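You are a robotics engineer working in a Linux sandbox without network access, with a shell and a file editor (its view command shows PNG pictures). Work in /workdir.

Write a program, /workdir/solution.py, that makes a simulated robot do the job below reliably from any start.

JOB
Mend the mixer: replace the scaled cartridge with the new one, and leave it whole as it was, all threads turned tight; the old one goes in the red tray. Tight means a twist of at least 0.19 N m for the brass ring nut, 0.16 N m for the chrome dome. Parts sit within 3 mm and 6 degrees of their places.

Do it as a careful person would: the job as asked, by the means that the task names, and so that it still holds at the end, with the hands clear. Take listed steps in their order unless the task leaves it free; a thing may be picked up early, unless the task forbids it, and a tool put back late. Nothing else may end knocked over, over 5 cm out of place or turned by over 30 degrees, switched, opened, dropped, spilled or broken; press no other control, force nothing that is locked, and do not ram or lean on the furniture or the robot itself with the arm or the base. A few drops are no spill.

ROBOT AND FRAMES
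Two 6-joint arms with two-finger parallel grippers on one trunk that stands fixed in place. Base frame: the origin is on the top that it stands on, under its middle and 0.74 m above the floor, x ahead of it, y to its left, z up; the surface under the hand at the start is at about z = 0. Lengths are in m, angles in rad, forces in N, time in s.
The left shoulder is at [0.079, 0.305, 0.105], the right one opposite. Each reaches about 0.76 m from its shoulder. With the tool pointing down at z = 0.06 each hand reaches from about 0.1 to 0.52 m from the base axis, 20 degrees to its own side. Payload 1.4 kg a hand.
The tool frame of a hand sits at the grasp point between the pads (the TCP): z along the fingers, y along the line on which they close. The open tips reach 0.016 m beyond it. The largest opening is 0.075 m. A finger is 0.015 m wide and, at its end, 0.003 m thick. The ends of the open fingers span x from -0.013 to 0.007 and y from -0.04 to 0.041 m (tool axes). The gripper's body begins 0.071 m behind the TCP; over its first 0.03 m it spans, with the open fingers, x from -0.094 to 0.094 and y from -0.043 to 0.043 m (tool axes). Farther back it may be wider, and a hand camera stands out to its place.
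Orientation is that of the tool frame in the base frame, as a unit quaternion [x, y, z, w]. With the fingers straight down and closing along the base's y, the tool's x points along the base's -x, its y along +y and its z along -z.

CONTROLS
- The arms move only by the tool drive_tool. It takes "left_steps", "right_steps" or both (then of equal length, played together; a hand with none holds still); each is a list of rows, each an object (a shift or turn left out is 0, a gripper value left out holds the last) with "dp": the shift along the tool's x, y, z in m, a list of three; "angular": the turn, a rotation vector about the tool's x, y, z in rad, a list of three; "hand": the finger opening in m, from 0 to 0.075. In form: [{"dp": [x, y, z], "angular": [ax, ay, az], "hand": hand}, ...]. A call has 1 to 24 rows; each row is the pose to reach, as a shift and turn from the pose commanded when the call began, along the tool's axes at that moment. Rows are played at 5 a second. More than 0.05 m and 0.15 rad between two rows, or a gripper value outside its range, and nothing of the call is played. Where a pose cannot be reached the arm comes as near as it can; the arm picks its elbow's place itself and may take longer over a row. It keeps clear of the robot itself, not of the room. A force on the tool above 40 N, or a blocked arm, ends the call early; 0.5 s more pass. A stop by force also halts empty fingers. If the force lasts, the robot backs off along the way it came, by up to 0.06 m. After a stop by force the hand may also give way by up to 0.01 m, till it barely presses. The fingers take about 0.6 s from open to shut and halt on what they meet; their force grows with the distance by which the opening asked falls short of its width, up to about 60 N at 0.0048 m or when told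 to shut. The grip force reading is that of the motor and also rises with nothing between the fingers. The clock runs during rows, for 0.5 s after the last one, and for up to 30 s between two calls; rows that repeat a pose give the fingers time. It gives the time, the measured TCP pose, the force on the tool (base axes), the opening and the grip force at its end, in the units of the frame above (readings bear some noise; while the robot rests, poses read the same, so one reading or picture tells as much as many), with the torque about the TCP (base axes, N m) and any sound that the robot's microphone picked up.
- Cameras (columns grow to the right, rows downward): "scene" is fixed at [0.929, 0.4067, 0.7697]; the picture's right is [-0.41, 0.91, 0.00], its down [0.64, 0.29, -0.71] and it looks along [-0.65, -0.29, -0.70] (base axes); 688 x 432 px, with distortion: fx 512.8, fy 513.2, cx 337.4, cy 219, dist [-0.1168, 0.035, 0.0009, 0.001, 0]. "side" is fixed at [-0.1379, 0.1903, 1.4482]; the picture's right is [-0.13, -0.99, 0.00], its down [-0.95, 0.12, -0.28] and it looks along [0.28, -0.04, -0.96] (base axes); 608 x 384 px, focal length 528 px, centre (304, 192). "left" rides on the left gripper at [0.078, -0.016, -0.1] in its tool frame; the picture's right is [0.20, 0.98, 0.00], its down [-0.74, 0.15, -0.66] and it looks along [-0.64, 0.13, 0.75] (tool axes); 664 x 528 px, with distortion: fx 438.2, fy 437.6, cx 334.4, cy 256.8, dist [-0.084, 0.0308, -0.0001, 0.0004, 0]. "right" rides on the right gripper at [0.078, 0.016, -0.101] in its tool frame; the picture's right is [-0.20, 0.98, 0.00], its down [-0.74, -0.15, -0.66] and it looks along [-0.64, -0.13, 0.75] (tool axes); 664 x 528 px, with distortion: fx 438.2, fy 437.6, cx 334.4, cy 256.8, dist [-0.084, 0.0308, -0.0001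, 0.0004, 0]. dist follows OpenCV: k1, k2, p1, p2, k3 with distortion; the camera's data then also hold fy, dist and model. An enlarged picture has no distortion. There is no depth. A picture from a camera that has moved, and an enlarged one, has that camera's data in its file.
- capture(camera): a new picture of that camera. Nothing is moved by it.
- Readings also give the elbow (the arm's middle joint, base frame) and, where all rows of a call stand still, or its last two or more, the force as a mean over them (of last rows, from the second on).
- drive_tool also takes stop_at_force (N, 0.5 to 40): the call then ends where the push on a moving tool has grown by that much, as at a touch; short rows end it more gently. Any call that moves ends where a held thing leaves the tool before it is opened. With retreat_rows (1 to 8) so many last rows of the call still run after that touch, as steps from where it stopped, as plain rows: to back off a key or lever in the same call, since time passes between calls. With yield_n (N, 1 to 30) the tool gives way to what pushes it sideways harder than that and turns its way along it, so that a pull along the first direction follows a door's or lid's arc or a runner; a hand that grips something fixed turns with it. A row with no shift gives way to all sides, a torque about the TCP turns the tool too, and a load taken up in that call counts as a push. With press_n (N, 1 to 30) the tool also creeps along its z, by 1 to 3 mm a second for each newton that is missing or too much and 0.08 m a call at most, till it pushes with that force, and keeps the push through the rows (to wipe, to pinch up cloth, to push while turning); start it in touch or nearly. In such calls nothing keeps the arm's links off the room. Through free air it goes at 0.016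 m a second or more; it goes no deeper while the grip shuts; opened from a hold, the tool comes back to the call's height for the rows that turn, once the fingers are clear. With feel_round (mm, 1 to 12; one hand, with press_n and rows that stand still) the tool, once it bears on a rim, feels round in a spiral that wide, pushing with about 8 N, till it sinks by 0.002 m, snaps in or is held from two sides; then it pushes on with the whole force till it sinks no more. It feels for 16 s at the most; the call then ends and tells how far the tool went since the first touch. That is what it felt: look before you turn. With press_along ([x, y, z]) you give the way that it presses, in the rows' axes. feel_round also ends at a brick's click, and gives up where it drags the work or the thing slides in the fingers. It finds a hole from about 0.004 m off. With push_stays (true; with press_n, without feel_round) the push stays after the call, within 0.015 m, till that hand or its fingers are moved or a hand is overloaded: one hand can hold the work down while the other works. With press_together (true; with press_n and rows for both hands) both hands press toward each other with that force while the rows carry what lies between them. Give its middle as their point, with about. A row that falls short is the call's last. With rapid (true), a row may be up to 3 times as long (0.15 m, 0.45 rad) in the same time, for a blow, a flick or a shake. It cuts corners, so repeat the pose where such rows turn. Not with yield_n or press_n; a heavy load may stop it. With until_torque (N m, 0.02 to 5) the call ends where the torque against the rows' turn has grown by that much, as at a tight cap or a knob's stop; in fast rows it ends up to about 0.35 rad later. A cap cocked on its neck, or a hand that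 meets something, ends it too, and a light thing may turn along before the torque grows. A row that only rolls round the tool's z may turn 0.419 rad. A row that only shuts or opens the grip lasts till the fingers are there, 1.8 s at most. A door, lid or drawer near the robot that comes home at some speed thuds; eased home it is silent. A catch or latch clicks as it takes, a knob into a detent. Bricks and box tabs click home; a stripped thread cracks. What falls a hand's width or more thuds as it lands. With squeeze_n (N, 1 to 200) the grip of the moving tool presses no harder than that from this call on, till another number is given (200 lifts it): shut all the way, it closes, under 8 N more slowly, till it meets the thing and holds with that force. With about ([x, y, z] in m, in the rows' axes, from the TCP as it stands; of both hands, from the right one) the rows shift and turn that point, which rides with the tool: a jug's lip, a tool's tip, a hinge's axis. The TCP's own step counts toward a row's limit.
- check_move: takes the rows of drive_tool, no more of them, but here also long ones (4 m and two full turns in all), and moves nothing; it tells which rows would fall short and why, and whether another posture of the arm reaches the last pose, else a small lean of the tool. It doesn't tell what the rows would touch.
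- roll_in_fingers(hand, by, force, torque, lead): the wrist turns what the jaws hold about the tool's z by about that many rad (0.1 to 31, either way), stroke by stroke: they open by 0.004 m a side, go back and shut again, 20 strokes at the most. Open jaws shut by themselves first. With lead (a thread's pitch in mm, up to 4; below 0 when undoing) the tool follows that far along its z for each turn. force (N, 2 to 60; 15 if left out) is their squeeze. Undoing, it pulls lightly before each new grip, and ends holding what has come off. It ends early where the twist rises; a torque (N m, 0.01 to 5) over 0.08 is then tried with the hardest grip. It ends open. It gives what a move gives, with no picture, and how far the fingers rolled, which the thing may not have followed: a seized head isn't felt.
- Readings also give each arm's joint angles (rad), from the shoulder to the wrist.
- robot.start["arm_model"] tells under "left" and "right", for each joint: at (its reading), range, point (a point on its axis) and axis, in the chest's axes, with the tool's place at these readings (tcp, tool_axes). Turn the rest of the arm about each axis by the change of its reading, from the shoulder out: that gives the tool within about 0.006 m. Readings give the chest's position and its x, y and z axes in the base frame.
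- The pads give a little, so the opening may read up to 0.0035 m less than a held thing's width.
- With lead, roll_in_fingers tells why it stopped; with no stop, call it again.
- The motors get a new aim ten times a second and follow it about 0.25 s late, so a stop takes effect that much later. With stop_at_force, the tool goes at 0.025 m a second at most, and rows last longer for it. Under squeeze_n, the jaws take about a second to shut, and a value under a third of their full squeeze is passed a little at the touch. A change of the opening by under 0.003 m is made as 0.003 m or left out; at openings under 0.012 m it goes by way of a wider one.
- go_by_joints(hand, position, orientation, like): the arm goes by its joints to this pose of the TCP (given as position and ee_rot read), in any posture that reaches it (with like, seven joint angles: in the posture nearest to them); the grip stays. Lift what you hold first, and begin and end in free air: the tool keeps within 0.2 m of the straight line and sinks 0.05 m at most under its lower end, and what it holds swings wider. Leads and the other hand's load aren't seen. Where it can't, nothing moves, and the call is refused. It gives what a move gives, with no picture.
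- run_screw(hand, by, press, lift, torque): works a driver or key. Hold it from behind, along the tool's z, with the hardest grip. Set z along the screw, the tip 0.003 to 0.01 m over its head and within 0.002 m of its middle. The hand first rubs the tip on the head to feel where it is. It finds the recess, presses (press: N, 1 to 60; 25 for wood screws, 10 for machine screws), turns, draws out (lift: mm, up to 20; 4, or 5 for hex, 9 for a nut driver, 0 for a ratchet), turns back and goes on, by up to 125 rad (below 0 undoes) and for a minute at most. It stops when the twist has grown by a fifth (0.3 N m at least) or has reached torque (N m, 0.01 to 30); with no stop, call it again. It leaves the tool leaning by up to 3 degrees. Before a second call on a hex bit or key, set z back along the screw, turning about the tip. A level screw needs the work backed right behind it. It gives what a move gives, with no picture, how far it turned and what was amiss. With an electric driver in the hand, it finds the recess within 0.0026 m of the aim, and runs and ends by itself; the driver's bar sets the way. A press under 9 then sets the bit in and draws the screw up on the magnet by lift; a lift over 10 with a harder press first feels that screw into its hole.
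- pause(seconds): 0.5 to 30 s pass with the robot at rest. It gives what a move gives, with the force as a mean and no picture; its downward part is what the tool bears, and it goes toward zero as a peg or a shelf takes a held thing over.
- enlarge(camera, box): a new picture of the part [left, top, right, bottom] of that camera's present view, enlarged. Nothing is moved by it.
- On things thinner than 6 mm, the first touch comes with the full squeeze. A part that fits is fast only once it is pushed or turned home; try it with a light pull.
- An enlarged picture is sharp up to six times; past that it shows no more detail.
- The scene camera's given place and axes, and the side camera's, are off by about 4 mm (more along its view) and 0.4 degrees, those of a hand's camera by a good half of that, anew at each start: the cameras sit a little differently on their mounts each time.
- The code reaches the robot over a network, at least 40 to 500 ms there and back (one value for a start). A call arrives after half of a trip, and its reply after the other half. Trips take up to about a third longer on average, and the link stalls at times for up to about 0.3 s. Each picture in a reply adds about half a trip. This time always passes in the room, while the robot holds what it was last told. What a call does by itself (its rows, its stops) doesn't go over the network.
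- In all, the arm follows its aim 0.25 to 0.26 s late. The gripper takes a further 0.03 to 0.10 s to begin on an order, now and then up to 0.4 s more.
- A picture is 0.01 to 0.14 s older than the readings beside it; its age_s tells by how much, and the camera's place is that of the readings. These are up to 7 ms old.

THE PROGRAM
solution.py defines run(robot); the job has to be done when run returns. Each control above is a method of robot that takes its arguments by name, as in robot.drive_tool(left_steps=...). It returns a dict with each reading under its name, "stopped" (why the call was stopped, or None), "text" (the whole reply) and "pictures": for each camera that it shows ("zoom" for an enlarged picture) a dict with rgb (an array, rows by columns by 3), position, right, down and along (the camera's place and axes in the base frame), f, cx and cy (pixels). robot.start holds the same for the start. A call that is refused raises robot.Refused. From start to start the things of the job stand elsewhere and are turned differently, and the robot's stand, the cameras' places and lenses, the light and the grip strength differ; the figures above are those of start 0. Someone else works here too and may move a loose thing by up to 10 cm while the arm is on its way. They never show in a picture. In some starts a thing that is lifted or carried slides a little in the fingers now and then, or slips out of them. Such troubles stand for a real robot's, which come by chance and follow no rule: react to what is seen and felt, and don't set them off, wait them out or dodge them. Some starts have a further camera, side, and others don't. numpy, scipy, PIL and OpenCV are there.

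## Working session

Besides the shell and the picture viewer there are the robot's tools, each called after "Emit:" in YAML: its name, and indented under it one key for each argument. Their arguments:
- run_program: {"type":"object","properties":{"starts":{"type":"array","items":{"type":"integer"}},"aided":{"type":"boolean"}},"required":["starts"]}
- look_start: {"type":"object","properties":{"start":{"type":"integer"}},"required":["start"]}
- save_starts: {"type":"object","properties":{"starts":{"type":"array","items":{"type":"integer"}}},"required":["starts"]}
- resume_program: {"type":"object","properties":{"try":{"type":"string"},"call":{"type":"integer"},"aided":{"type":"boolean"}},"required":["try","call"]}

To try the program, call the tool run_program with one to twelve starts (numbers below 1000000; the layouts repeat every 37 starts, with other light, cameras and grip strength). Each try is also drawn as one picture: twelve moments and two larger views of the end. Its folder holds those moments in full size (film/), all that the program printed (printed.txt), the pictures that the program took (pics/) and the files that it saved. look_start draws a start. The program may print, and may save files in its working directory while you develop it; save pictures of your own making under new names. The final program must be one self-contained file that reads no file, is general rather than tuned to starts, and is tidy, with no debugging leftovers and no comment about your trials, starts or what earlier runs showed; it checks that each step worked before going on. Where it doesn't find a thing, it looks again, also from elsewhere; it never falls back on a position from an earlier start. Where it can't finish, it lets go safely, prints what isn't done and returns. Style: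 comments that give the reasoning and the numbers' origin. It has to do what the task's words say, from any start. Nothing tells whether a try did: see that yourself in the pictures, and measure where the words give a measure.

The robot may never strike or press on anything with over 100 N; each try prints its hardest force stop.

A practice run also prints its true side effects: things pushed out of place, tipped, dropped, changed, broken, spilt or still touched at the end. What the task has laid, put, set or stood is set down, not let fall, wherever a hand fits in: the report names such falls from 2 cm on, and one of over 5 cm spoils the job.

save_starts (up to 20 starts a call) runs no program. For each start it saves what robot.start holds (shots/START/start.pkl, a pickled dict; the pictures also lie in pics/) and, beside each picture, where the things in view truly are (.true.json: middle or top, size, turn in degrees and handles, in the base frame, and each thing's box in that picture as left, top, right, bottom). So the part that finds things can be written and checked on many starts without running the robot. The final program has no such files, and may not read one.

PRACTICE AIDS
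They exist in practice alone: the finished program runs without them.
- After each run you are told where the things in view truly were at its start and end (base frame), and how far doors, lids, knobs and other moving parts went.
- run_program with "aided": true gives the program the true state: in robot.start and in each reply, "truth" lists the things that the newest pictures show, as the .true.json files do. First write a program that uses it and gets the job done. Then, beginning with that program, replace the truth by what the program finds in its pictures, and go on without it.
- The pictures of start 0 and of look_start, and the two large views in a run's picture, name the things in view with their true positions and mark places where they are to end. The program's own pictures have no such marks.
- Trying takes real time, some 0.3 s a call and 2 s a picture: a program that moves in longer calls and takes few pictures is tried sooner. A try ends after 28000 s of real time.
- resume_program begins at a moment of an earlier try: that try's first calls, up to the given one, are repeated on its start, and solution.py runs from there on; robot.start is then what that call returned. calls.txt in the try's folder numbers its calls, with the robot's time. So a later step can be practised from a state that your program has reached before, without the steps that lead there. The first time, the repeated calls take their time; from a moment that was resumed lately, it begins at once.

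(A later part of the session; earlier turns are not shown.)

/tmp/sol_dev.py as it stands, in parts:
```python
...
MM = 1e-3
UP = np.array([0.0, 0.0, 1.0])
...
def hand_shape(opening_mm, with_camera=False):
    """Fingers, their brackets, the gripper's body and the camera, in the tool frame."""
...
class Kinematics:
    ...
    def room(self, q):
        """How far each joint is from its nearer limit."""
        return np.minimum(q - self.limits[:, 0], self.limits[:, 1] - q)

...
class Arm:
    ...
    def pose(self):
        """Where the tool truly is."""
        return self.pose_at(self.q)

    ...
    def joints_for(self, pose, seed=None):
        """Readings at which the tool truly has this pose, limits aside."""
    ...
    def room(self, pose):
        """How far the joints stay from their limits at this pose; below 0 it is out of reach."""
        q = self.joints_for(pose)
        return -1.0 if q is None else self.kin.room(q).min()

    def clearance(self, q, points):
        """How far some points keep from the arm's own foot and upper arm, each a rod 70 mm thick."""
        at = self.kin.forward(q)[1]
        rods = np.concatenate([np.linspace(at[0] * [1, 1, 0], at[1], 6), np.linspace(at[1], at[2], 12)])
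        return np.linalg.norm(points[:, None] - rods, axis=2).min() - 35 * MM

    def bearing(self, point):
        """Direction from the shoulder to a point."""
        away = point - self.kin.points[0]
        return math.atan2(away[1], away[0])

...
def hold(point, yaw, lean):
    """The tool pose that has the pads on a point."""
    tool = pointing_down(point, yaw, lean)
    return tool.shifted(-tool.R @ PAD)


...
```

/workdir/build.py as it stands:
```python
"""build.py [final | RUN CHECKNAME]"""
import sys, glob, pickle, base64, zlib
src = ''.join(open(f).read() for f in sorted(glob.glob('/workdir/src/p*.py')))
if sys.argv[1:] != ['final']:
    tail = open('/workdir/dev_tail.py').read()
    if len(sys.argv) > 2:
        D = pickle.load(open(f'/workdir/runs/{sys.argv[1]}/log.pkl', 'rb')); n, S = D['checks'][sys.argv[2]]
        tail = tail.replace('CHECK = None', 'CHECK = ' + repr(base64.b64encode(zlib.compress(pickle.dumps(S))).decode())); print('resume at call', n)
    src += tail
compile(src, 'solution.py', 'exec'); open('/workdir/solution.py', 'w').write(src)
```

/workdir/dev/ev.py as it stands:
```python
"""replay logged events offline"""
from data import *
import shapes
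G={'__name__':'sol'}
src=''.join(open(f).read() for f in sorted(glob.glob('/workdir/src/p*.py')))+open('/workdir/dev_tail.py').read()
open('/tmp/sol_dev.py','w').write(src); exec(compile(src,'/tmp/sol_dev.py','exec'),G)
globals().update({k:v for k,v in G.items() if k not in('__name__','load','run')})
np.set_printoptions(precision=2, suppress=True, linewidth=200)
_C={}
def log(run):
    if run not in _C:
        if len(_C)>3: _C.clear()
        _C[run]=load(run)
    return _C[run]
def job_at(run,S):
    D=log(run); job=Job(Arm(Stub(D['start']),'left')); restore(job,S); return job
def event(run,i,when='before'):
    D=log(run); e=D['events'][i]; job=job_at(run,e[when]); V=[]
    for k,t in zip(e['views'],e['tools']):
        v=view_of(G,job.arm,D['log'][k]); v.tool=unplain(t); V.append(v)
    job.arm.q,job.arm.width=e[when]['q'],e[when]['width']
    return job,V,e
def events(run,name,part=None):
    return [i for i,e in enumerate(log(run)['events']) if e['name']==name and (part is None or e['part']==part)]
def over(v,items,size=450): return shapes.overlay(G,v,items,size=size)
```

View /workdir/m.png

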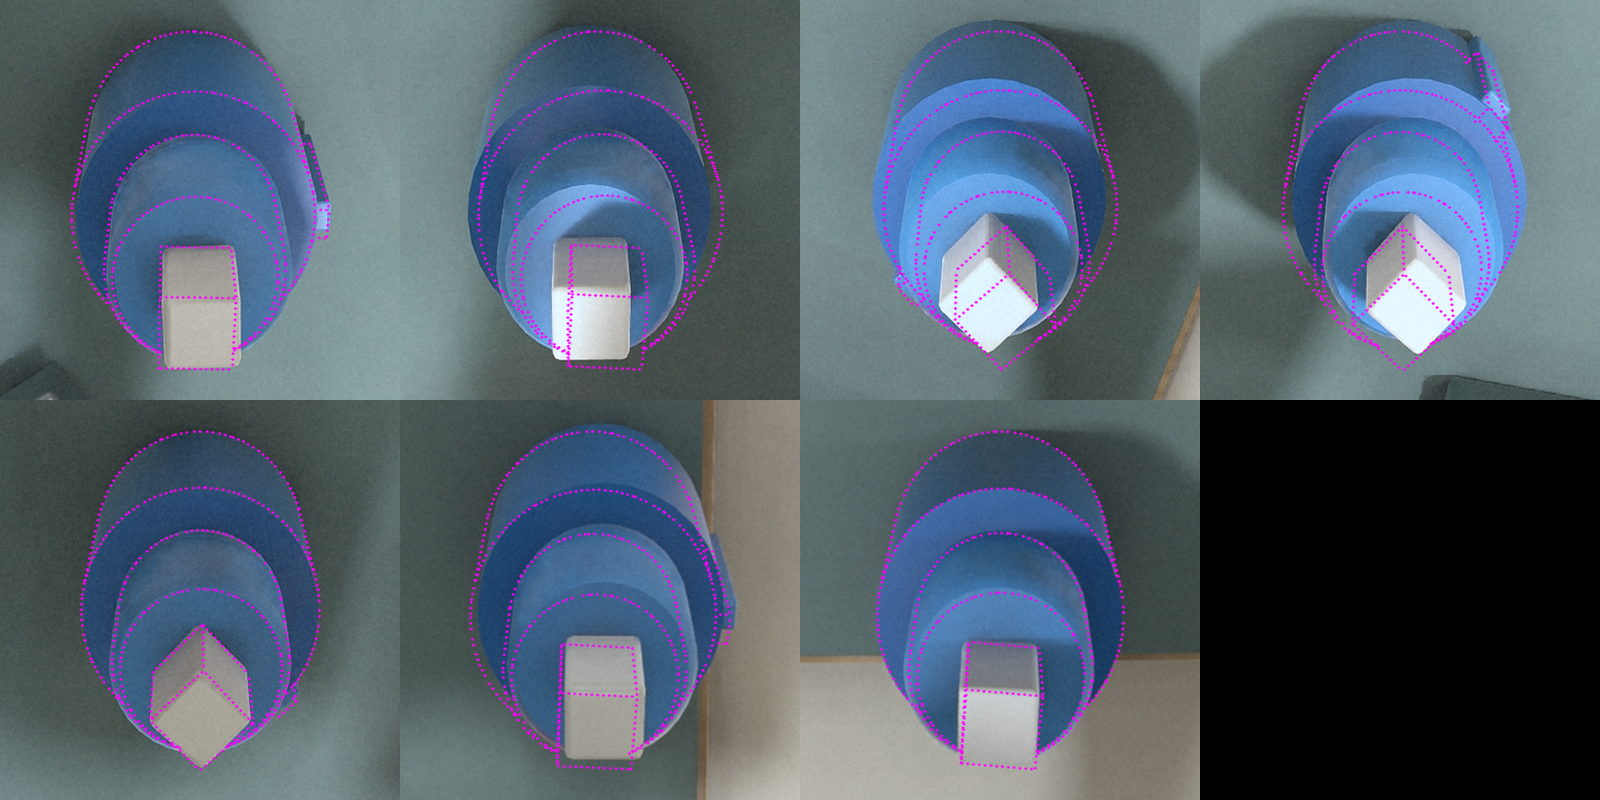

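```bash
cd /workdir/dev && grep -m1 "out of reach" ../runs/028_start7/notes.txt; cat > d4.py <<'E'
from ev import *
for run in ('028_start18','028_start3','028_start7'):
    D=log(run); job=job_at(run,D['checks']['fit_new'][1]); arm=job.arm; p=job.new
    print(run,p.pose.p,p.pose.R[:,2],'bearing',arm.bearing(p.pose.p))
    yaw=math.atan2(-p.pose.R[1,2],-p.pose.R[0,2])
    for zz in (20,49):
      for side in (0,-0.6,0.6,math.pi,math.pi-0.6,math.pi+0.6):
        out=[]
        for lean in (-0.7,-0.45,-0.2,0,0.3,0.7):
            T=hold(p.pose(zz*MM*UP),yaw+side,lean); q=arm.joints_for(T)
            if q is None: out.append('     none    '); continue
            r=arm.kin.room(q); pts=T(hand_shape(50,True).probes)
            out.append(f'j{r.argmin()}{r.min():5.2f} c{arm.clearance(q,pts)*1e3:4.0f}')
        print(zz,f'{side:4.1f}',' | '.join(out))
E
python d4.py
```

```text
[175]    ! left hand out of reach, approached as far as the arm can: row 2 (row 2: the arm would meet the robot's body; s
028_start18 [0.19 0.25 0.02] [-1.    0.07 -0.  ] bearing -0.34292243953140406
20  0.0 j3 0.17 c  11 | j3 0.29 c   0 | j3 0.40 c -12 | j3 0.47 c -15 | j2 0.36 c -15 | j2 0.20 c -24
20 -0.6 j3 0.17 c   8 | j3 0.29 c  -5 | j3 0.40 c -23 | j3 0.47 c -23 | j2 0.36 c -23 | j2 0.21 c -29
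20  0.6 j3 0.24 c  32 | j3 0.34 c  35 | j3 0.41 c  17 | j3 0.45 c   2 | j2 0.38 c -19 | j3 0.29 c -18
20  3.1 j1-0.60 c -30 | j5-2.64 c -31 | j5-1.76 c -33 | j5-1.45 c -31 | j5-1.24 c -14 | j5-1.10 c  21
20  2.5 j2 0.05 c -30 | j3 0.07 c -33 | j5-0.20 c -33 | j5-0.50 c -31 | j5-0.70 c -13 | j5-0.82 c  23
20  3.7 j2 0.26 c -13 | j2 0.27 c -15 | j2 0.31 c -21 | j5 0.07 c -21 | j5-0.37 c -16 | j5-0.76 c   5
49  0.0 j3 0.22 c  -7 | j3 0.31 c -13 | j3 0.38 c -12 | j3 0.40 c -16 | j2 0.33 c -17 | j3 0.09 c -26
49 -0.6 j3 0.21 c  -9 | j3 0.30 c -22 | j3 0.38 c -24 | j3 0.41 c -27 | j2 0.33 c -12 | j3 0.13 c -32
49  0.6 j3 0.27 c  16 | j3 0.33 c   9 | j3 0.37 c -11 | j3 0.37 c -26 | j3 0.31 c -31 | j3 0.09 c -29
49  3.1 j0-1.01 c -33 | j3-0.43 c -30 | j5-2.38 c -31 | j5-1.70 c -30 | j5-1.32 c -27 | j5-1.13 c  -4
49  2.5 j2 0.09 c -24 | j3-0.08 c -20 | j3-0.03 c -27 | j5-0.58 c -18 | j5-0.79 c -22 | j5-0.88 c   3
49  3.7 j2 0.29 c -30 | j2 0.28 c -29 | j3 0.23 c -31 | j3 0.20 c -27 | j5-0.30 c -29 | j5-0.77 c -19
028_start3 [0.16 0.23 0.02] [-1.    0.07  0.  ] bearing -0.624662108327177
20  0.0 j3 0.34 c  13 | j3 0.44 c  10 | j3 0.52 c  10 | j2 0.48 c   7 | j2 0.37 c -14 | j2 0.28 c -21
20 -0.6 j3 0.30 c   5 | j3 0.42 c -10 | j3 0.52 c -27 | j2 0.50 c -29 | j2 0.35 c -27 | j1 0.02 c -27
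20  0.6 j3 0.42 c  22 | j3 0.48 c   5 | j2 0.49 c  -8 | j2 0.44 c -14 | j2 0.40 c -13 | j5-0.08 c -13
20  3.1 j1-0.68 c -24 | j5-3.15 c -29 | j5-2.54 c -32 | j5-2.10 c -30 | j5-1.68 c -30 | j5-1.41 c  -2
20  2.5 j0-0.01 c -26 | j5-0.65 c -21 | j5-1.25 c -15 | j5-1.18 c -22 | j5-1.15 c -12 | j5-1.13 c  19
20  3.7 j2 0.41 c -11 | j2 0.38 c -11 | j2 0.38 c -12 | j2 0.39 c -16 | j5 0.09 c -16 | j5-0.45 c  -7
49  0.0 j3 0.37 c   7 | j3 0.44 c  10 | j3 0.48 c  -5 | j2 0.42 c -18 | j2 0.35 c -33 | j5 0.02 c -30
49 -0.6 j3 0.34 c -13 | j3 0.42 c -24 | j3 0.49 c -24 | j2 0.44 c -27 | j2 0.33 c -29 | j3-0.30 c -20
49  0.6 j3 0.44 c  -5 | j3 0.46 c -22 | j2 0.41 c -24 | j2 0.39 c -25 | j3 0.34 c -27 | j5-0.36 c -29
49  3.1 j1-0.72 c -29 | j3-0.52 c -27 | j5-2.99 c -30 | j5-2.47 c -28 | j5-1.85 c -27 | j5-1.46 c -23
49  2.5 j0-0.21 c -30 | j5-0.59 c -33 | j3-0.27 c -25 | j5-1.58 c -22 | j5-1.32 c -27 | j5-1.21 c  -5
49  3.7 j3 0.45 c -17 | j2 0.41 c -25 | j2 0.38 c -23 | j2 0.37 c -26 | j5 0.26 c -31 | j5-0.42 c -25
028_start7 [0.17 0.45 0.02] [-1.   -0.05 -0.  ] bearing 0.936427308650703
20  0.0 j3 0.27 c  43 | j3 0.40 c  47 | j3 0.52 c  50 | j3 0.60 c  47 | j2 0.51 c  34 | j2 0.40 c  23
20 -0.6 j3 0.46 c  59 | j3 0.53 c  55 | j3 0.56 c  54 | j2 0.56 c  53 | j5 0.40 c  52 | j5-0.08 c  53
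20  0.6 j3 0.16 c  39 | j3 0.32 c  33 | j3 0.49 c  18 | j3 0.61 c   0 | j2 0.47 c -24 | j2 0.22 c -26
20  3.1 j5-3.11 c  30 | j5-2.83 c  31 | j5-2.54 c  27 | j5-2.32 c  24 | j5-2.01 c  30 | j5-1.66 c  48
20  2.5 j3 0.47 c  60 | j3 0.54 c  55 | j3 0.57 c  54 | j2 0.56 c  53 | j5 0.45 c  52 | j5-0.03 c  53
20  3.7 j5-2.42 c -24 | j5-2.01 c -31 | j5-1.75 c  -6 | j5-1.60 c  11 | j5-1.44 c  32 | j5-1.30 c  64
49  0.0 j3 0.32 c  38 | j3 0.43 c  45 | j3 0.52 c  43 | j2 0.57 c  34 | j2 0.49 c  24 | j5 0.35 c  28
49 -0.6 j3 0.50 c  40 | j2 0.52 c  40 | j2 0.50 c  38 | j2 0.50 c  36 | j5 0.24 c  35 | j5-0.26 c  41
49  0.6 j3 0.20 c  28 | j3 0.35 c  19 | j3 0.49 c   6 | j3 0.59 c  -6 | j2 0.45 c  -6 | j2 0.25 c -21
49  3.1 j5-3.31 c  27 | j5-3.04 c  29 | j5-2.75 c  26 | j5-2.51 c  24 | j5-2.16 c  26 | j5-1.74 c  35
49  2.5 j3 0.41 c  54 | j3 0.49 c  45 | j3 0.54 c  39 | j2 0.54 c  37 | j2 0.51 c  36 | j5 0.07 c  37
49  3.7 j5-2.87 c -24 | j5-2.41 c -29 | j5-2.03 c -28 | j5-1.81 c -11 | j5-1.58 c  13 | j5-1.38 c  45
```

```bash
cd /workdir; wc -l src/*.py dev_tail.py build.py; ls runs | tail -20; cat src/p1_base.py
```

```text
  643 src/p1_base.py
   55 src/p2_views.py
  163 src/p3_calib.py
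  146 src/p4_parts.py
  252 src/p5_bench.py
  549 src/p6_job.py
  124 dev_tail.py
   10 build.py
 1942 total
020_start12
021_start12
022_start12
023_start0
023_start3
024_start0
024_start20
024_start27
024_start3
024_start32
024_start33
024_start7
024_start9
025_start7
026_start20
027_start12
028_start18
028_start3
028_start32
028_start7
"""Mend the mixer: swap its scaled cartridge for the new one and put it together again.

The left hand does all the work, guided by its own camera.  The joint readings are some
degrees off, so the arm is first calibrated against the board and the mixer's base plate.
After that each part is measured in a picture right before it is gripped, and once more in
the fingers before it is fitted.  Lengths are in m, angles in rad, unless said otherwise.
"""
import copy
import math
from functools import cached_property, lru_cache

import cv2
import numpy as np
from scipy.spatial import ConvexHull
from scipy.spatial.transform import Rotation

MM = 1e-3
UP = np.array([0.0, 0.0, 1.0])


class GiveUp(Exception):
    """The job cannot go on."""


class Mishap(Exception):
    """A step went wrong, but may be tried again."""


# ---------------------------------------------------------------------------- geometry

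def unit(v):
    v = np.asarray(v, float)
    return v / (np.linalg.norm(v, axis=-1, keepdims=True) + 1e-12)


def wrap(angle, period=2 * math.pi):
    return (angle + period / 2) % period - period / 2


def turn(vector):
    """Rotation matrix of a rotation vector."""
    return cv2.Rodrigues(np.asarray(vector, float))[0]


def rotvec(matrix):
    return Rotation.from_matrix(matrix).as_rotvec()


def heading(yaw):
    return np.array([math.cos(yaw), math.sin(yaw), 0.0])


def gap(a, b):
    """Distance between two points, seen from above."""
    return math.hypot(a[0] - b[0], a[1] - b[1])


class Pose:
    """A rigid placement: position p and rotation matrix R."""

    def __init__(self, p=(0, 0, 0), R=None):
        self.p = np.array(p, float)
        self.R = np.eye(3) if R is None else np.array(R, float)

    def __matmul__(self, other):
        return Pose(self.p + self.R @ other.p, self.R @ other.R)

    def __call__(self, points):
        return np.asarray(points, float) @ self.R.T + self.p

    def inv(self):
        return Pose(-self.R.T @ self.p, self.R.T)

    def shifted(self, by):
        return Pose(self.p + by, self.R)

    def raised(self, by):
        return self.shifted(by * UP)

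    def turned(self, vector, about=None):
        """Turned by a rotation vector about a point (its own origin if none is given)."""
        about = self.p if about is None else about
        R = turn(vector)
        return Pose(about + R @ (self.p - about), R @ self.R)

    def toward(self, other, share):
        return Pose(self.p + share * (other.p - self.p),
                    turn(share * rotvec(other.R @ self.R.T)) @ self.R)

    def offset(self, other):
        """Distance and angle to another pose."""
        return np.linalg.norm(other.p - self.p), np.linalg.norm(rotvec(other.R @ self.R.T))

    @property
    def yaw(self):
        return math.atan2(self.R[1, 0], self.R[0, 0])

    @property
    def tilt(self):
        return math.acos(np.clip(self.R[2, 2], -1, 1))


def standing(p, yaw=0.0):
    return Pose(p, turn(yaw * UP))


def pointing_down(p, yaw, lean=0.0):
    """Tool pose with the fingers down, leaning toward `yaw`, the way its camera then looks."""
    return Pose(p, turn(yaw * UP) @ turn([0, -lean, 0]) @ np.diag([-1.0, 1.0, -1.0]))


def box(x, y, z):
    """Corners of the box with these ranges."""
    return np.array([(a, b, c) for a in x for b in y for c in z], float)


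def grid(*ranges):
    """All combinations of the values in these ranges, one a row."""
    return np.stack(np.meshgrid(*ranges, indexing='ij'), -1).reshape(-1, len(ranges))


def lathe(*profile, sides=48):
    """Points of a body of revolution, from (radius, height) pairs."""
    angles = np.arange(sides) * 2 * math.pi / sides
    return np.array([(r * math.cos(a), r * math.sin(a), z) for r, z in profile for a in angles])


def along_lines(corners, step, closed=False):
    """Points spaced along a chain of straight lines, and their tangents."""
    corners = np.array(corners, float)
    points, tangents = [], []
    for a, b in zip(corners, np.roll(corners, -1, 0) if closed else corners[1:]):
        count = math.ceil(np.linalg.norm(b - a) / step)
        points.append(a + np.outer((np.arange(count) + 0.5) / count, b - a))
        tangents.append(np.tile((b - a) / count, (count, 1)))
    return np.concatenate(points), np.concatenate(tangents)


class Solid:
    """Convex hull of some points, for tests of what hides or touches what."""

    def __init__(self, points):
        self.hull = ConvexHull(points)
        planes = np.unique(np.round(self.hull.equations, 5), axis=0)
        self.normals, self.levels = planes[:, :3], planes[:, 3]

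    def edges(self):
        """Each edge's two ends, and the normals of the two faces that meet in it."""
        hull = self.hull
        for face, neighbours in enumerate(hull.neighbors):
            for k, other in enumerate(neighbours):
                normals = hull.equations[[face, other], :3]
                if other > face and normals[0] @ normals[1] < 0.9999:
                    yield hull.points[np.delete(hull.simplices[face], k)], normals

    def distance(self, points):
        """A lower bound of each point's distance; negative inside."""
        return (points @ self.normals.T + self.levels).max(1)

    def hides(self, eye, points, grown=0.0):
        """Which lines of sight pass through the solid, grown by that much all round."""
        outside = self.normals @ eye + self.levels - grown
        rate = (points - eye) @ self.normals.T
        with np.errstate(divide='ignore', invalid='ignore'):
            crossing = -outside / rate
        enter = np.where(rate < 0, crossing, 0.0).max(1)
        leave = np.where(rate >= 0, crossing, 1.0).min(1)
        return np.maximum(enter, 0.0) < np.minimum(leave, 1.0)


class Shape:
    """A rigid thing made of convex solids, with level rings marked on it.  Given in mm."""

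    def __init__(self, *solids, rings=()):
        self.solids = [Solid(np.array(points) * MM) for points in solids]
        self.rings = [np.array(ring) * MM for ring in rings]
        self.corners = np.concatenate([s.hull.points[s.hull.vertices] for s in self.solids])

    @cached_property
    def edges(self):
        """Short pieces of all edges: middle, vector, and the normals to both sides."""
        lines = [(*along_lines(ends, 1.5 * MM), normals)
                 for solid in self.solids for ends, normals in solid.edges()]
        lines += [(*along_lines(ring, 1.5 * MM, True), np.array([UP, UP])) for ring in self.rings]
        return (np.concatenate([points for points, _, _ in lines]),
                np.concatenate([vectors for _, vectors, _ in lines]),
                np.concatenate([np.tile(normals, (len(points), 1, 1)) for points, _, normals in lines]))

    @cached_property
    def probes(self):
        """Points some 6 mm apart along the edges, for tests of clearance."""
        points = np.r_[self.corners, self.edges[0]]
        return points[np.unique(np.round(points / (6 * MM)), axis=0, return_index=True)[1]]

    def hides(self, eye, points, grown=0.0):
        return np.any([solid.hides(eye, points, grown) for solid in self.solids], 0)

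    def distance(self, points, most=0.05):
        """How near the nearest of the points comes, if nearer than `most`."""
        near = ((points > self.corners.min(0) - most) & (points < self.corners.max(0) + most)).all(1)
        return min(solid.distance(points[near]).min(initial=most) for solid in self.solids)

    def outline(self, eye):
        """The pieces that show as edges from there: silhouettes, sharp creases and rings."""
        points, vectors, normals = self.edges
        facing = np.einsum('nik,nk->ni', normals, eye - points) > 0
        bend = (normals[:, 0] * normals[:, 1]).sum(1)
        shown = (facing[:, 0] != facing[:, 1]) | (facing[:, 0] & ((bend < 0.8) | (bend == 1)))
        shown[shown] = ~self.hides(eye, points[shown], -0.15 * MM)
        return points[shown], vectors[shown]


# ---------------------------------------------------------------------------- the arm

TIP = 16.5 * MM     # how far the finger tips reach past the TCP
OPEN = 0.075

# One finger, in mm and tool axes, y counted outward from its pad.  Traced in the hand
# camera's pictures: the outer front edge, and the pad's tip and slanting back edge.
FINGER_OUTER = np.array([(6.4, 3.4, 13.1), (6.8, 7.7, -12.8), (6.9, 23.2, -50.2)]) * MM
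FINGER_INNER = np.array([(6.2, 0.0, 13.8), (-7.1, 0.0, 13.9), (-50.0, 2.2, -36.5)]) * MM


@lru_cache(maxsize=None)
def hand_shape(opening_mm, with_camera=False):
    """Fingers, their brackets, the gripper's body and the camera, in the tool frame."""
    waist = [(7, 0, -13), (7, 7.7, -13), (-30, 0, -13), (-30, 7.7, -13)]
    end = waist + box((-7, 6.5), (0, 3.4), (14,)).tolist()
    root = waist + box((-62, 7), (1, 23), (-50,)).tolist()
    bracket = box((-92, 8), (0, 24), (-75, -48))
    solids = [(np.array(piece) + [0, opening_mm / 2, 0]) * [1, side, 1]
              for side in (-1, 1) for piece in (end, root, bracket)]
    solids.append(box((-94, 22), (-62, 62), (-160, -70)))
    if with_camera:
        solids.append(box((20, 105), (-43, 12), (-135, -76)))
    return Shape(*solids)


class Kinematics:
    """Forward and inverse kinematics of the six moving joints, from the robot's arm model."""

    def __init__(self, start, side):
        model = start['arm_model'][side]
        chest = Pose(start['chest position'], np.array(start['chest axes']).T)
        self.moving = [i for i, (low, high) in enumerate(model['range']) if high > low]
        self.home = np.array(model['at'])[self.moving]
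        self.limits = np.array(model['range'])[self.moving]
        self.points = chest(np.array(model['point'])[self.moving])
        self.axes = unit(np.array(model['axis'])[self.moving] @ chest.R.T)
        self.tool = chest @ Pose(model['tcp'], turn(rotvec(np.array(model['tool_axes']).T)))

    def forward(self, q):
        """Tool pose, and a point and the direction of each joint's axis."""
        R, shift = np.eye(3), np.zeros(3)
        points, axes = np.empty((6, 3)), np.empty((6, 3))
        for i in range(6):
            points[i], axes[i] = R @ self.points[i] + shift, R @ self.axes[i]
            R = R @ turn(self.axes[i] * (q[i] - self.home[i]))
            shift = points[i] - R @ self.points[i]
        return Pose(shift, R) @ self.tool, points, axes

    def inverse(self, goal, seed):
        """Joint angles near the seed that give this pose, limits aside; None if there are none."""
        q = np.array(seed, float)
        for _ in range(30):
            pose, points, axes = self.forward(q)
            error = np.r_[goal.p - pose.p, rotvec(goal.R @ pose.R.T)]
            if np.abs(error).max() < 1e-5:
                return q
            jacobian = np.r_[np.cross(axes, pose.p - points).T, axes.T]
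            step = np.linalg.solve(jacobian.T @ jacobian + 1e-6 * np.eye(6), jacobian.T @ error)
            q += step * min(1.0, 0.5 / np.abs(step).max())
        return None

    def room(self, q):
        """How far each joint is from its nearer limit."""
        return np.minimum(q - self.limits[:, 0], self.limits[:, 1] - q)

    def weight(self, q):
        """Gravity torque on each joint.  Rough link masses (kg) do: the sag per N m is fitted."""
        pose, at, axes = self.forward(q)
        centres = np.array([(at[1] + at[2]) / 2, (at[2] + at[3]) / 2, (at[3] + at[4]) / 2,
                            at[5], pose([-0.045, 0, -0.09])])
        loads = np.outer([1.4, 1.0, 0.5, 0.4, 0.8], -9.81 * UP)
        moments = np.cross(centres[None] - at[:, None], loads[None])
        return (np.einsum('jk,jlk->jl', axes, moments) * np.triu(np.ones((6, 5)), -1)).sum(1)


class Arm:
    """One arm, moved in true poses: each is turned into readings through the error model.

    The model (`errors`) holds each joint's offset, sag per N m and play, a shift and turn of
    the hand on the wrist, the height and tilt of the arm's foot, and a stretch of the space.
    """
    OFFSET, SAG, PLAY = slice(0, 6), slice(6, 12), slice(12, 18)
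    HAND_SHIFT, HAND_TURN, FOOT, STRETCH = slice(18, 21), slice(21, 24), slice(24, 27), slice(27, 36)
    PITCH = 3           # the wrist joint that limits how high the hand can point straight down
    SPARE = 0.08        # kept from each joint's limit: the controller keeps 0.035, friction takes 0.03
    ROW = 0.04, 0.13    # longest row used, a little under the 0.05 m and 0.15 rad allowed

    def __init__(self, robot, side):
        self.robot, self.side = robot, side
        self.kin = Kinematics(robot.start, side)
        self.errors = np.zeros(36)
        self.given_mount = self.kin.tool.inv() @ camera_pose(robot.start['pictures'][side])
        self.mount, self.white = self.given_mount, np.ones(3)
        self.heard = ''
        self.take(robot.start)
        self.aim = self.read        # the pose that the next rows count from

    def locate(self, read, angles):
        q = self.kin.inverse(read, angles)
        self.read, self.q = read, angles if q is None else q

    def take(self, reply):
        side = self.side
        axes = Rotation.from_quat(reply[side + '_ee_rot']).as_matrix()
        self.locate(Pose(reply[side + '_position'], axes),
                    np.array(reply[side + '_joint angles'])[self.kin.moving])
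        self.width = reply[side + '_width']
        self.force = np.array(reply.get(side + '_mean force', reply[side + '_ft_force']))
        self.torque = np.array(reply[side + '_wrist_torque'])
        self.stopped = reply.get('stopped') or ('out of reach' in reply.get('text', '') and 'out of reach')
        self.heard += str(reply.get('heard') or '')

    def frames(self):
        """The foot's and the hand's errors as poses, and the stretch as a matrix."""
        height, roll, pitch = self.errors[self.FOOT]
        return (Pose(height * UP, turn([roll, pitch, 0])),
                Pose(self.errors[self.HAND_SHIFT], turn(self.errors[self.HAND_TURN])),
                np.eye(3) + self.errors[self.STRETCH].reshape(3, 3))

    def loads(self, q):
        """What offset, sag and play are multiplied by; a tenth of a N m takes up the play."""
        weight = self.kin.weight(q)
        return np.array([np.ones(6), weight, np.tanh(weight / 0.1)])

    def bend(self, q):
        return (self.errors[:18].reshape(3, 6) * self.loads(q)).sum(0)

    def pose_at(self, q):
        foot, hand, stretch = self.frames()
        pose = foot @ self.kin.forward(q + self.bend(q))[0] @ hand
        return Pose(self.kin.tool.p + stretch @ (pose.p - self.kin.tool.p), pose.R)

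    def twists(self, q):
        """How the hand moves with each of the errors: (shift at the origin, turn), one a row."""
        tool, points, axes = self.kin.forward(q + self.bend(q))
        joints = np.c_[np.cross(points, axes), axes]
        return np.r_[(self.loads(q)[:, :, None] * joints).reshape(18, 6),
                     np.c_[tool.R.T, np.zeros((3, 3))],
                     np.c_[np.cross(tool.p, tool.R.T), tool.R.T],
                     np.eye(6)[2:5],
                     np.kron(np.eye(6)[:3], (tool.p - self.kin.tool.p)[:, None])]

    @property
    def pose(self):
        """Where the tool truly is."""
        return self.pose_at(self.q)

    @property
    def goal(self):
        """Where the tool is told to be; it differs from `pose` while the hand presses."""
        return self.pose_at(self.kin.inverse(self.aim, self.q))

    def joints_for(self, pose, seed=None):
        """Readings at which the tool truly has this pose, limits aside."""
        foot, hand, stretch = self.frames()
        pose = Pose(self.kin.tool.p + np.linalg.solve(stretch, pose.p - self.kin.tool.p), pose.R)
        bent = self.kin.inverse(foot.inv() @ pose @ hand.inv(),
                                self.kin.home if seed is None else seed)
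        if bent is None:
            return None
        return bent - self.bend(bent - self.bend(bent - self.errors[self.OFFSET]))

    def room(self, pose):
        """How far the joints stay from their limits at this pose; below 0 it is out of reach."""
        q = self.joints_for(pose)
        return -1.0 if q is None else self.kin.room(q).min()

    def clearance(self, q, points):
        """How far some points keep from the arm's own foot and upper arm, each a rod 70 mm thick."""
        at = self.kin.forward(q)[1]
        rods = np.concatenate([np.linspace(at[0] * [1, 1, 0], at[1], 6), np.linspace(at[1], at[2], 12)])
        return np.linalg.norm(points[:, None] - rods, axis=2).min() - 35 * MM

    def bearing(self, point):
        """Direction from the shoulder to a point."""
        away = point - self.kin.points[0]
        return math.atan2(away[1], away[0])

    def leaned(self, pose):
        """The pose, leaned outward about the TCP just as far as the wrist needs."""
        across = np.cross(heading(self.bearing(pose.p)), UP)
        q = None
        for _ in range(12):
            q = self.joints_for(pose, q)
            short = 0.1 if q is None else self.SPARE - self.kin.room(q)[self.PITCH]
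            if short < 0.002:
                break
            pose = pose.turned(across * min(0.6 * short, 0.15))
        return pose

    def play(self, joints, hand=None, **options):
        """Drive through these readings, one row each; False if the robot stopped on the way."""
        if any(q is None or self.kin.room(q).min() < -0.005 for q in joints):
            raise Mishap('a move is out of reach')
        poses = [self.kin.forward(q)[0] for q in joints]
        for first in range(0, len(poses), 24):
            rows = []
            for pose in poses[first:first + 24]:
                step = self.aim.inv() @ pose
                rows.append({'dp': step.p.tolist(), 'angular': rotvec(step.R).tolist()})
                if hand is not None:
                    rows[-1]['hand'] = float(hand)
            self.take(self.robot.drive_tool(**{self.side + '_steps': rows}, **options))
            self.aim = self.read if self.stopped else pose
            if self.stopped:
                return False
        return True

    def follow(self, path, pace=ROW, rest=1, **options):
        """Drive along path(0..1), a curve of true poses, in rows no longer than `pace`."""
        probes = [path(share) for share in np.linspace(0, 1, 9)]
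        longest = np.max([a.offset(b) for a, b in zip(probes, probes[1:])], axis=0)
        count = max(1, math.ceil(8 * (longest / pace).max() - 0.01))
        joints = [self.q]
        for i in range(count):
            joints.append(self.joints_for(path((i + 1) / count), joints[-1]))
        return self.play(joints[1:] + joints[-1:] * rest, **options)

    def push(self, goal, step=2 * MM, rest=2, **options):
        """A slow straight move that may end in contact; the soft joints then do the pressing."""
        start = self.goal
        return self.follow(lambda share: start.toward(goal, share), (step, 0.03), rest, **options)

    def press(self, goal, give, stage=3 * MM):
        """Push toward a goal in stages, till the tool lags by `give`; returns how far it is short.

        The force reading holds too much friction to stop on, but the lag tells: 1 mm is 3 N.
        """
        start, self.heard = self.goal, ''
        way, count = unit(goal.p - start.p), max(1, math.ceil(start.offset(goal)[0] / stage))
        for i in range(count):
            went = self.push(start.toward(goal, (i + 1) / count), rest=1)
            if not went or (self.goal.p - self.pose.p) @ way > give or 'snap' in self.heard:
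                break
        return (goal.p - self.pose.p) @ way

    def ease(self):
        """Stop pushing or pulling, so that the hand stays put when the fingers open."""
        self.push(self.pose, rest=1)

    def arrived(self, unhindered):
        """After a move through free air, count on from the measured pose, so errors don't add."""
        if not unhindered:
            raise Mishap(f'a move ended early: {self.stopped}')
        self.aim = self.read

    def move(self, goal, step=0.03, **options):
        """A straight move through free air, leaning where the wrist needs it."""
        start, goal = self.goal, self.leaned(goal)
        self.arrived(self.follow(lambda share: self.leaned(start.toward(goal, share)),
                                 (step, 0.1), **options))

    def settle(self, goal, within=0.6 * MM):
        """Move to a pose and make up for the joints' friction, which leaves the tool short."""
        goal = self.leaned(goal)
        for _ in range(4):
            self.move(goal, step=0.01)
            distance, angle = self.pose.offset(goal)
            if distance < within and angle < 0.012:
                break

    def swing(self, q):
        """Go to a posture by the joints, the fingers lifted so as not to dip on the way."""
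        start = self.kin.inverse(self.aim, self.q)
        floor = min(self.pose.p[2], self.pose_at(q).p[2], 0.23) - 2 * MM
        for lift in np.arange(0, 1, 0.1):
            def path(share):
                bow = np.eye(6)[self.PITCH] * lift * math.sin(math.pi * share)
                return self.pose_at(start + share * (q - start) - bow)
            if all(path(share).p[2] > floor for share in np.linspace(0, 1, 13)):
                break
        self.arrived(self.follow(path, (0.035, 0.12), rest=2))

    def fingers(self, width, squeeze=200):
        """Open or shut the fingers where the hand is; returns the opening reached."""
        rows = [{'hand': float(width)}] * 4
        self.take(self.robot.drive_tool(**{self.side + '_steps': rows}, squeeze_n=squeeze))
        if self.stopped:
            self.aim = self.read
        return self.width

    def look(self, at=None, radius=0.0):
        """A picture from the hand camera: all of it, or enlarged round a ball at that place."""
        if at is None:
            picture = self.robot.capture(camera=self.side)['pictures'][self.side]
        else:
            reply = self.robot.enlarge(camera=self.side, box=self.window(at, radius))
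            picture = reply['pictures']['zoom']
        # The arm may have crept on since its last reading; the picture's own pose tells.
        self.locate(camera_pose(picture) @ self.given_mount.inv(), self.q)
        return View(picture, self)

    def window(self, at, radius):
        lens = self.robot.start['pictures'][self.side]
        size = np.array(lens['rgb'].shape[1::-1])
        x, y, depth = (self.pose @ self.mount).inv()(at)
        depth = max(depth, 0.05)
        half = np.clip(lens['f'] * radius / depth / size[1], 0.1, 0.5) * size
        middle = np.array([lens['cx'], lens['cy']]) + lens['f'] * np.array([x, y]) / depth
        middle = np.clip(middle, half, size - half)
        return [int(round(v)) for v in np.r_[middle - half, middle + half]]


# ---------------------------------------------------------------------------- pictures

def camera_pose(picture):
    axes = np.array([picture['right'], picture['down'], picture['along']]).T
    return Pose(picture['position'], turn(rotvec(axes)))


class View:
    """A picture from the hand camera, with the state of the arm that took it."""

    def __init__(self, picture, arm):
        self.rgb = np.asarray(picture['rgb'])
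        self.size = np.array(self.rgb.shape[1::-1])
        self.focal = np.array([picture['f'], picture.get('fy', picture['f'])], float)
        self.centre = np.array([picture['cx'], picture['cy']], float)
        self.distortion = np.array(picture.get('dist', np.zeros(5)), float)
        self.arm, self.q, self.width = arm, arm.q, arm.width
        self.tool, self.slack = arm.pose, np.zeros(6)
        self.hand = hand_shape(round(arm.width / MM))

    @property
    def camera(self):
        return self.tool @ self.arm.mount

    def smooth(self, sigma=0.8):
        return cv2.GaussianBlur((self.rgb / self.arm.white).astype(np.float32), (0, 0), sigma)

    @cached_property
    def off_green(self):
        """Zero on the board, lit or shaded (red 0.8, blue 0.98 of green); higher elsewhere."""
        return self.smooth() @ np.float32([1.25, -2.0, 1.02])

    @cached_property
    def tones(self):
        """The picture on a scale on which shaded edges count nearly as much as lit ones."""
        return np.log(self.smooth() + 25)

    @cached_property
    def grain(self):
        """At each pixel the edge's direction, as cosine and sine of twice its angle.

        The length is near 1 on any clear edge, so strong edges don't outvote faint ones.
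        """
        gx, gy = (cv2.Sobel(self.tones, -1, dx, 1 - dx, scale=1 / 8) for dx in (1, 0))
        xx, yy, xy = (gx * gx).sum(2), (gy * gy).sum(2), (gx * gy).sum(2)
        return np.dstack([xx - yy, 2 * xy]) / (xx + yy + np.float32(0.04 ** 2))[..., None]

    @cached_property
    def colours(self):
        """Masks by hue.  As log(G/R), log(B/G) the board measures 0.23, -0.02, the table 0, 0,
        the plate 0.08, 0.08, the tray -0.8, -0.1, a cartridge 0.7, 0.5 and brass -0.2, -0.5."""
        red, green, blue = np.log(self.smooth(1.5) + 4).transpose(2, 0, 1)
        a, b = green - red, blue - green
        masks = {'green': (a - b > 0.13) & (a > 0.11) & (a < 0.38) & (b < 0.1) & (b > -0.18),
                 'red': (a < -0.4) & (b > 0.5 * a),
                 'blue': (a > 0.25) & (b > 0.22),
                 'brass': (a < -0.03) & (a > -0.5) & (b < -0.25)}
        return {name: cv2.medianBlur(mask.astype(np.uint8), 5) for name, mask in masks.items()}

    def project(self, points):
        local = self.camera.inv()(points)
        flat = local[..., :2] / np.maximum(local[..., 2:], 1e-3)
        x, y = flat[..., 0], flat[..., 1]
        k1, k2, p1, p2 = self.distortion[:4]
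        r2 = np.minimum(x * x + y * y, 2.0)
        radial = 1 + k1 * r2 + k2 * r2 * r2
        bent = np.stack([x * radial + 2 * p1 * x * y + p2 * (r2 + 2 * x * x),
                         y * radial + 2 * p2 * x * y + p1 * (r2 + 2 * y * y)], -1)
        return self.centre + self.focal * bent

    def rays(self, pixels):
        matrix = np.diag([*self.focal, 1.0])
        matrix[:2, 2] = self.centre
        flat = cv2.undistortPoints(np.asarray(pixels, float).reshape(-1, 1, 2), matrix,
                                   self.distortion).reshape(-1, 2)
        return np.c_[flat, np.ones(len(flat))] @ self.camera.R.T

    def on_level(self, pixels, z):
        rays, eye = self.rays(pixels), self.camera.p
        return eye + rays * ((z - eye[2]) / np.minimum(rays[:, 2], -0.05))[:, None]

    def sample(self, image, pixels):
        """Interpolated values of an image at any array of pixels."""
        flat = pixels.reshape(-1, 2).astype(np.float32)
        padded = np.r_[flat, np.zeros((512 - len(flat) % 512, 2), np.float32)]
        values = cv2.remap(image, padded.reshape(-1, 512, 2), None, cv2.INTER_LINEAR,
                           borderMode=cv2.BORDER_REPLICATE)
        return values.reshape(-1, *image.shape[2:])[:len(flat)].reshape(
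            pixels.shape[:-1] + image.shape[2:])

    def framed(self, pixels, margin=3):
        return ((pixels > margin) & (pixels < self.size - 1 - margin)).all(-1)

    def sees(self, points, margin=3, clear=1.5 * MM):
        """Which points are in the picture, and not behind the hand itself."""
        seen = self.framed(self.project(points), margin) & (self.camera.inv()(points)[:, 2] > 0.03)
        return seen & ~self.hand.hides(self.arm.mount.p, self.tool.inv()(points), clear)

    def across(self, points, tangents):
        """Pixels of edge points, and the edges' unit normals in the picture."""
        pixels = self.project(points)
        along = unit(self.project(points + 0.2 * MM * unit(tangents)) - pixels)
        return pixels, np.stack([along[..., 1], -along[..., 0]], -1)

    def slopes(self, points, normals):
        """How far each pixel moves along its normal, per m that its point moves."""
        moved = self.project(points[:, None] + 0.1 * MM * np.eye(3))
        return np.einsum('nik,nk->ni', moved - self.project(points)[:, None], normals) / (0.1 * MM)

    def profiles(self, image, pixels, normals, reach, breadth=2):
        """The image's rise per pixel across each edge, at steps of half a pixel."""
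        steps = np.arange(-reach - 1, reach + 1.01, 0.5)
        along = np.stack([-normals[:, 1], normals[:, 0]], -1)
        grid = (pixels[:, None, None] + steps[:, None, None] * normals[:, None, None]
                + np.arange(-breadth, breadth + 1)[:, None] * along[:, None, None])
        values = self.sample(image, grid).mean(2)
        return steps[1:-1], values[:, 2:] - values[:, :-2]


def best_peaks(steps, rises, merit):
    """For each profile the peak of highest merit: its place, to a part of a pixel, and height."""
    peaks = (rises[:, 1:-1] >= rises[:, 2:]) & (rises[:, 1:-1] >= rises[:, :-2])
    index = np.argmax(peaks * merit[:, 1:-1], 1) + 1
    rows = np.arange(len(index))
    before, top, after = (rises[rows, index + i] for i in (-1, 0, 1))
    between = 0.25 * np.clip((before - after) / np.minimum(before - 2 * top + after, -1e-6), -1, 1)
    return steps[index] + between, top * peaks[rows, index - 1]
```

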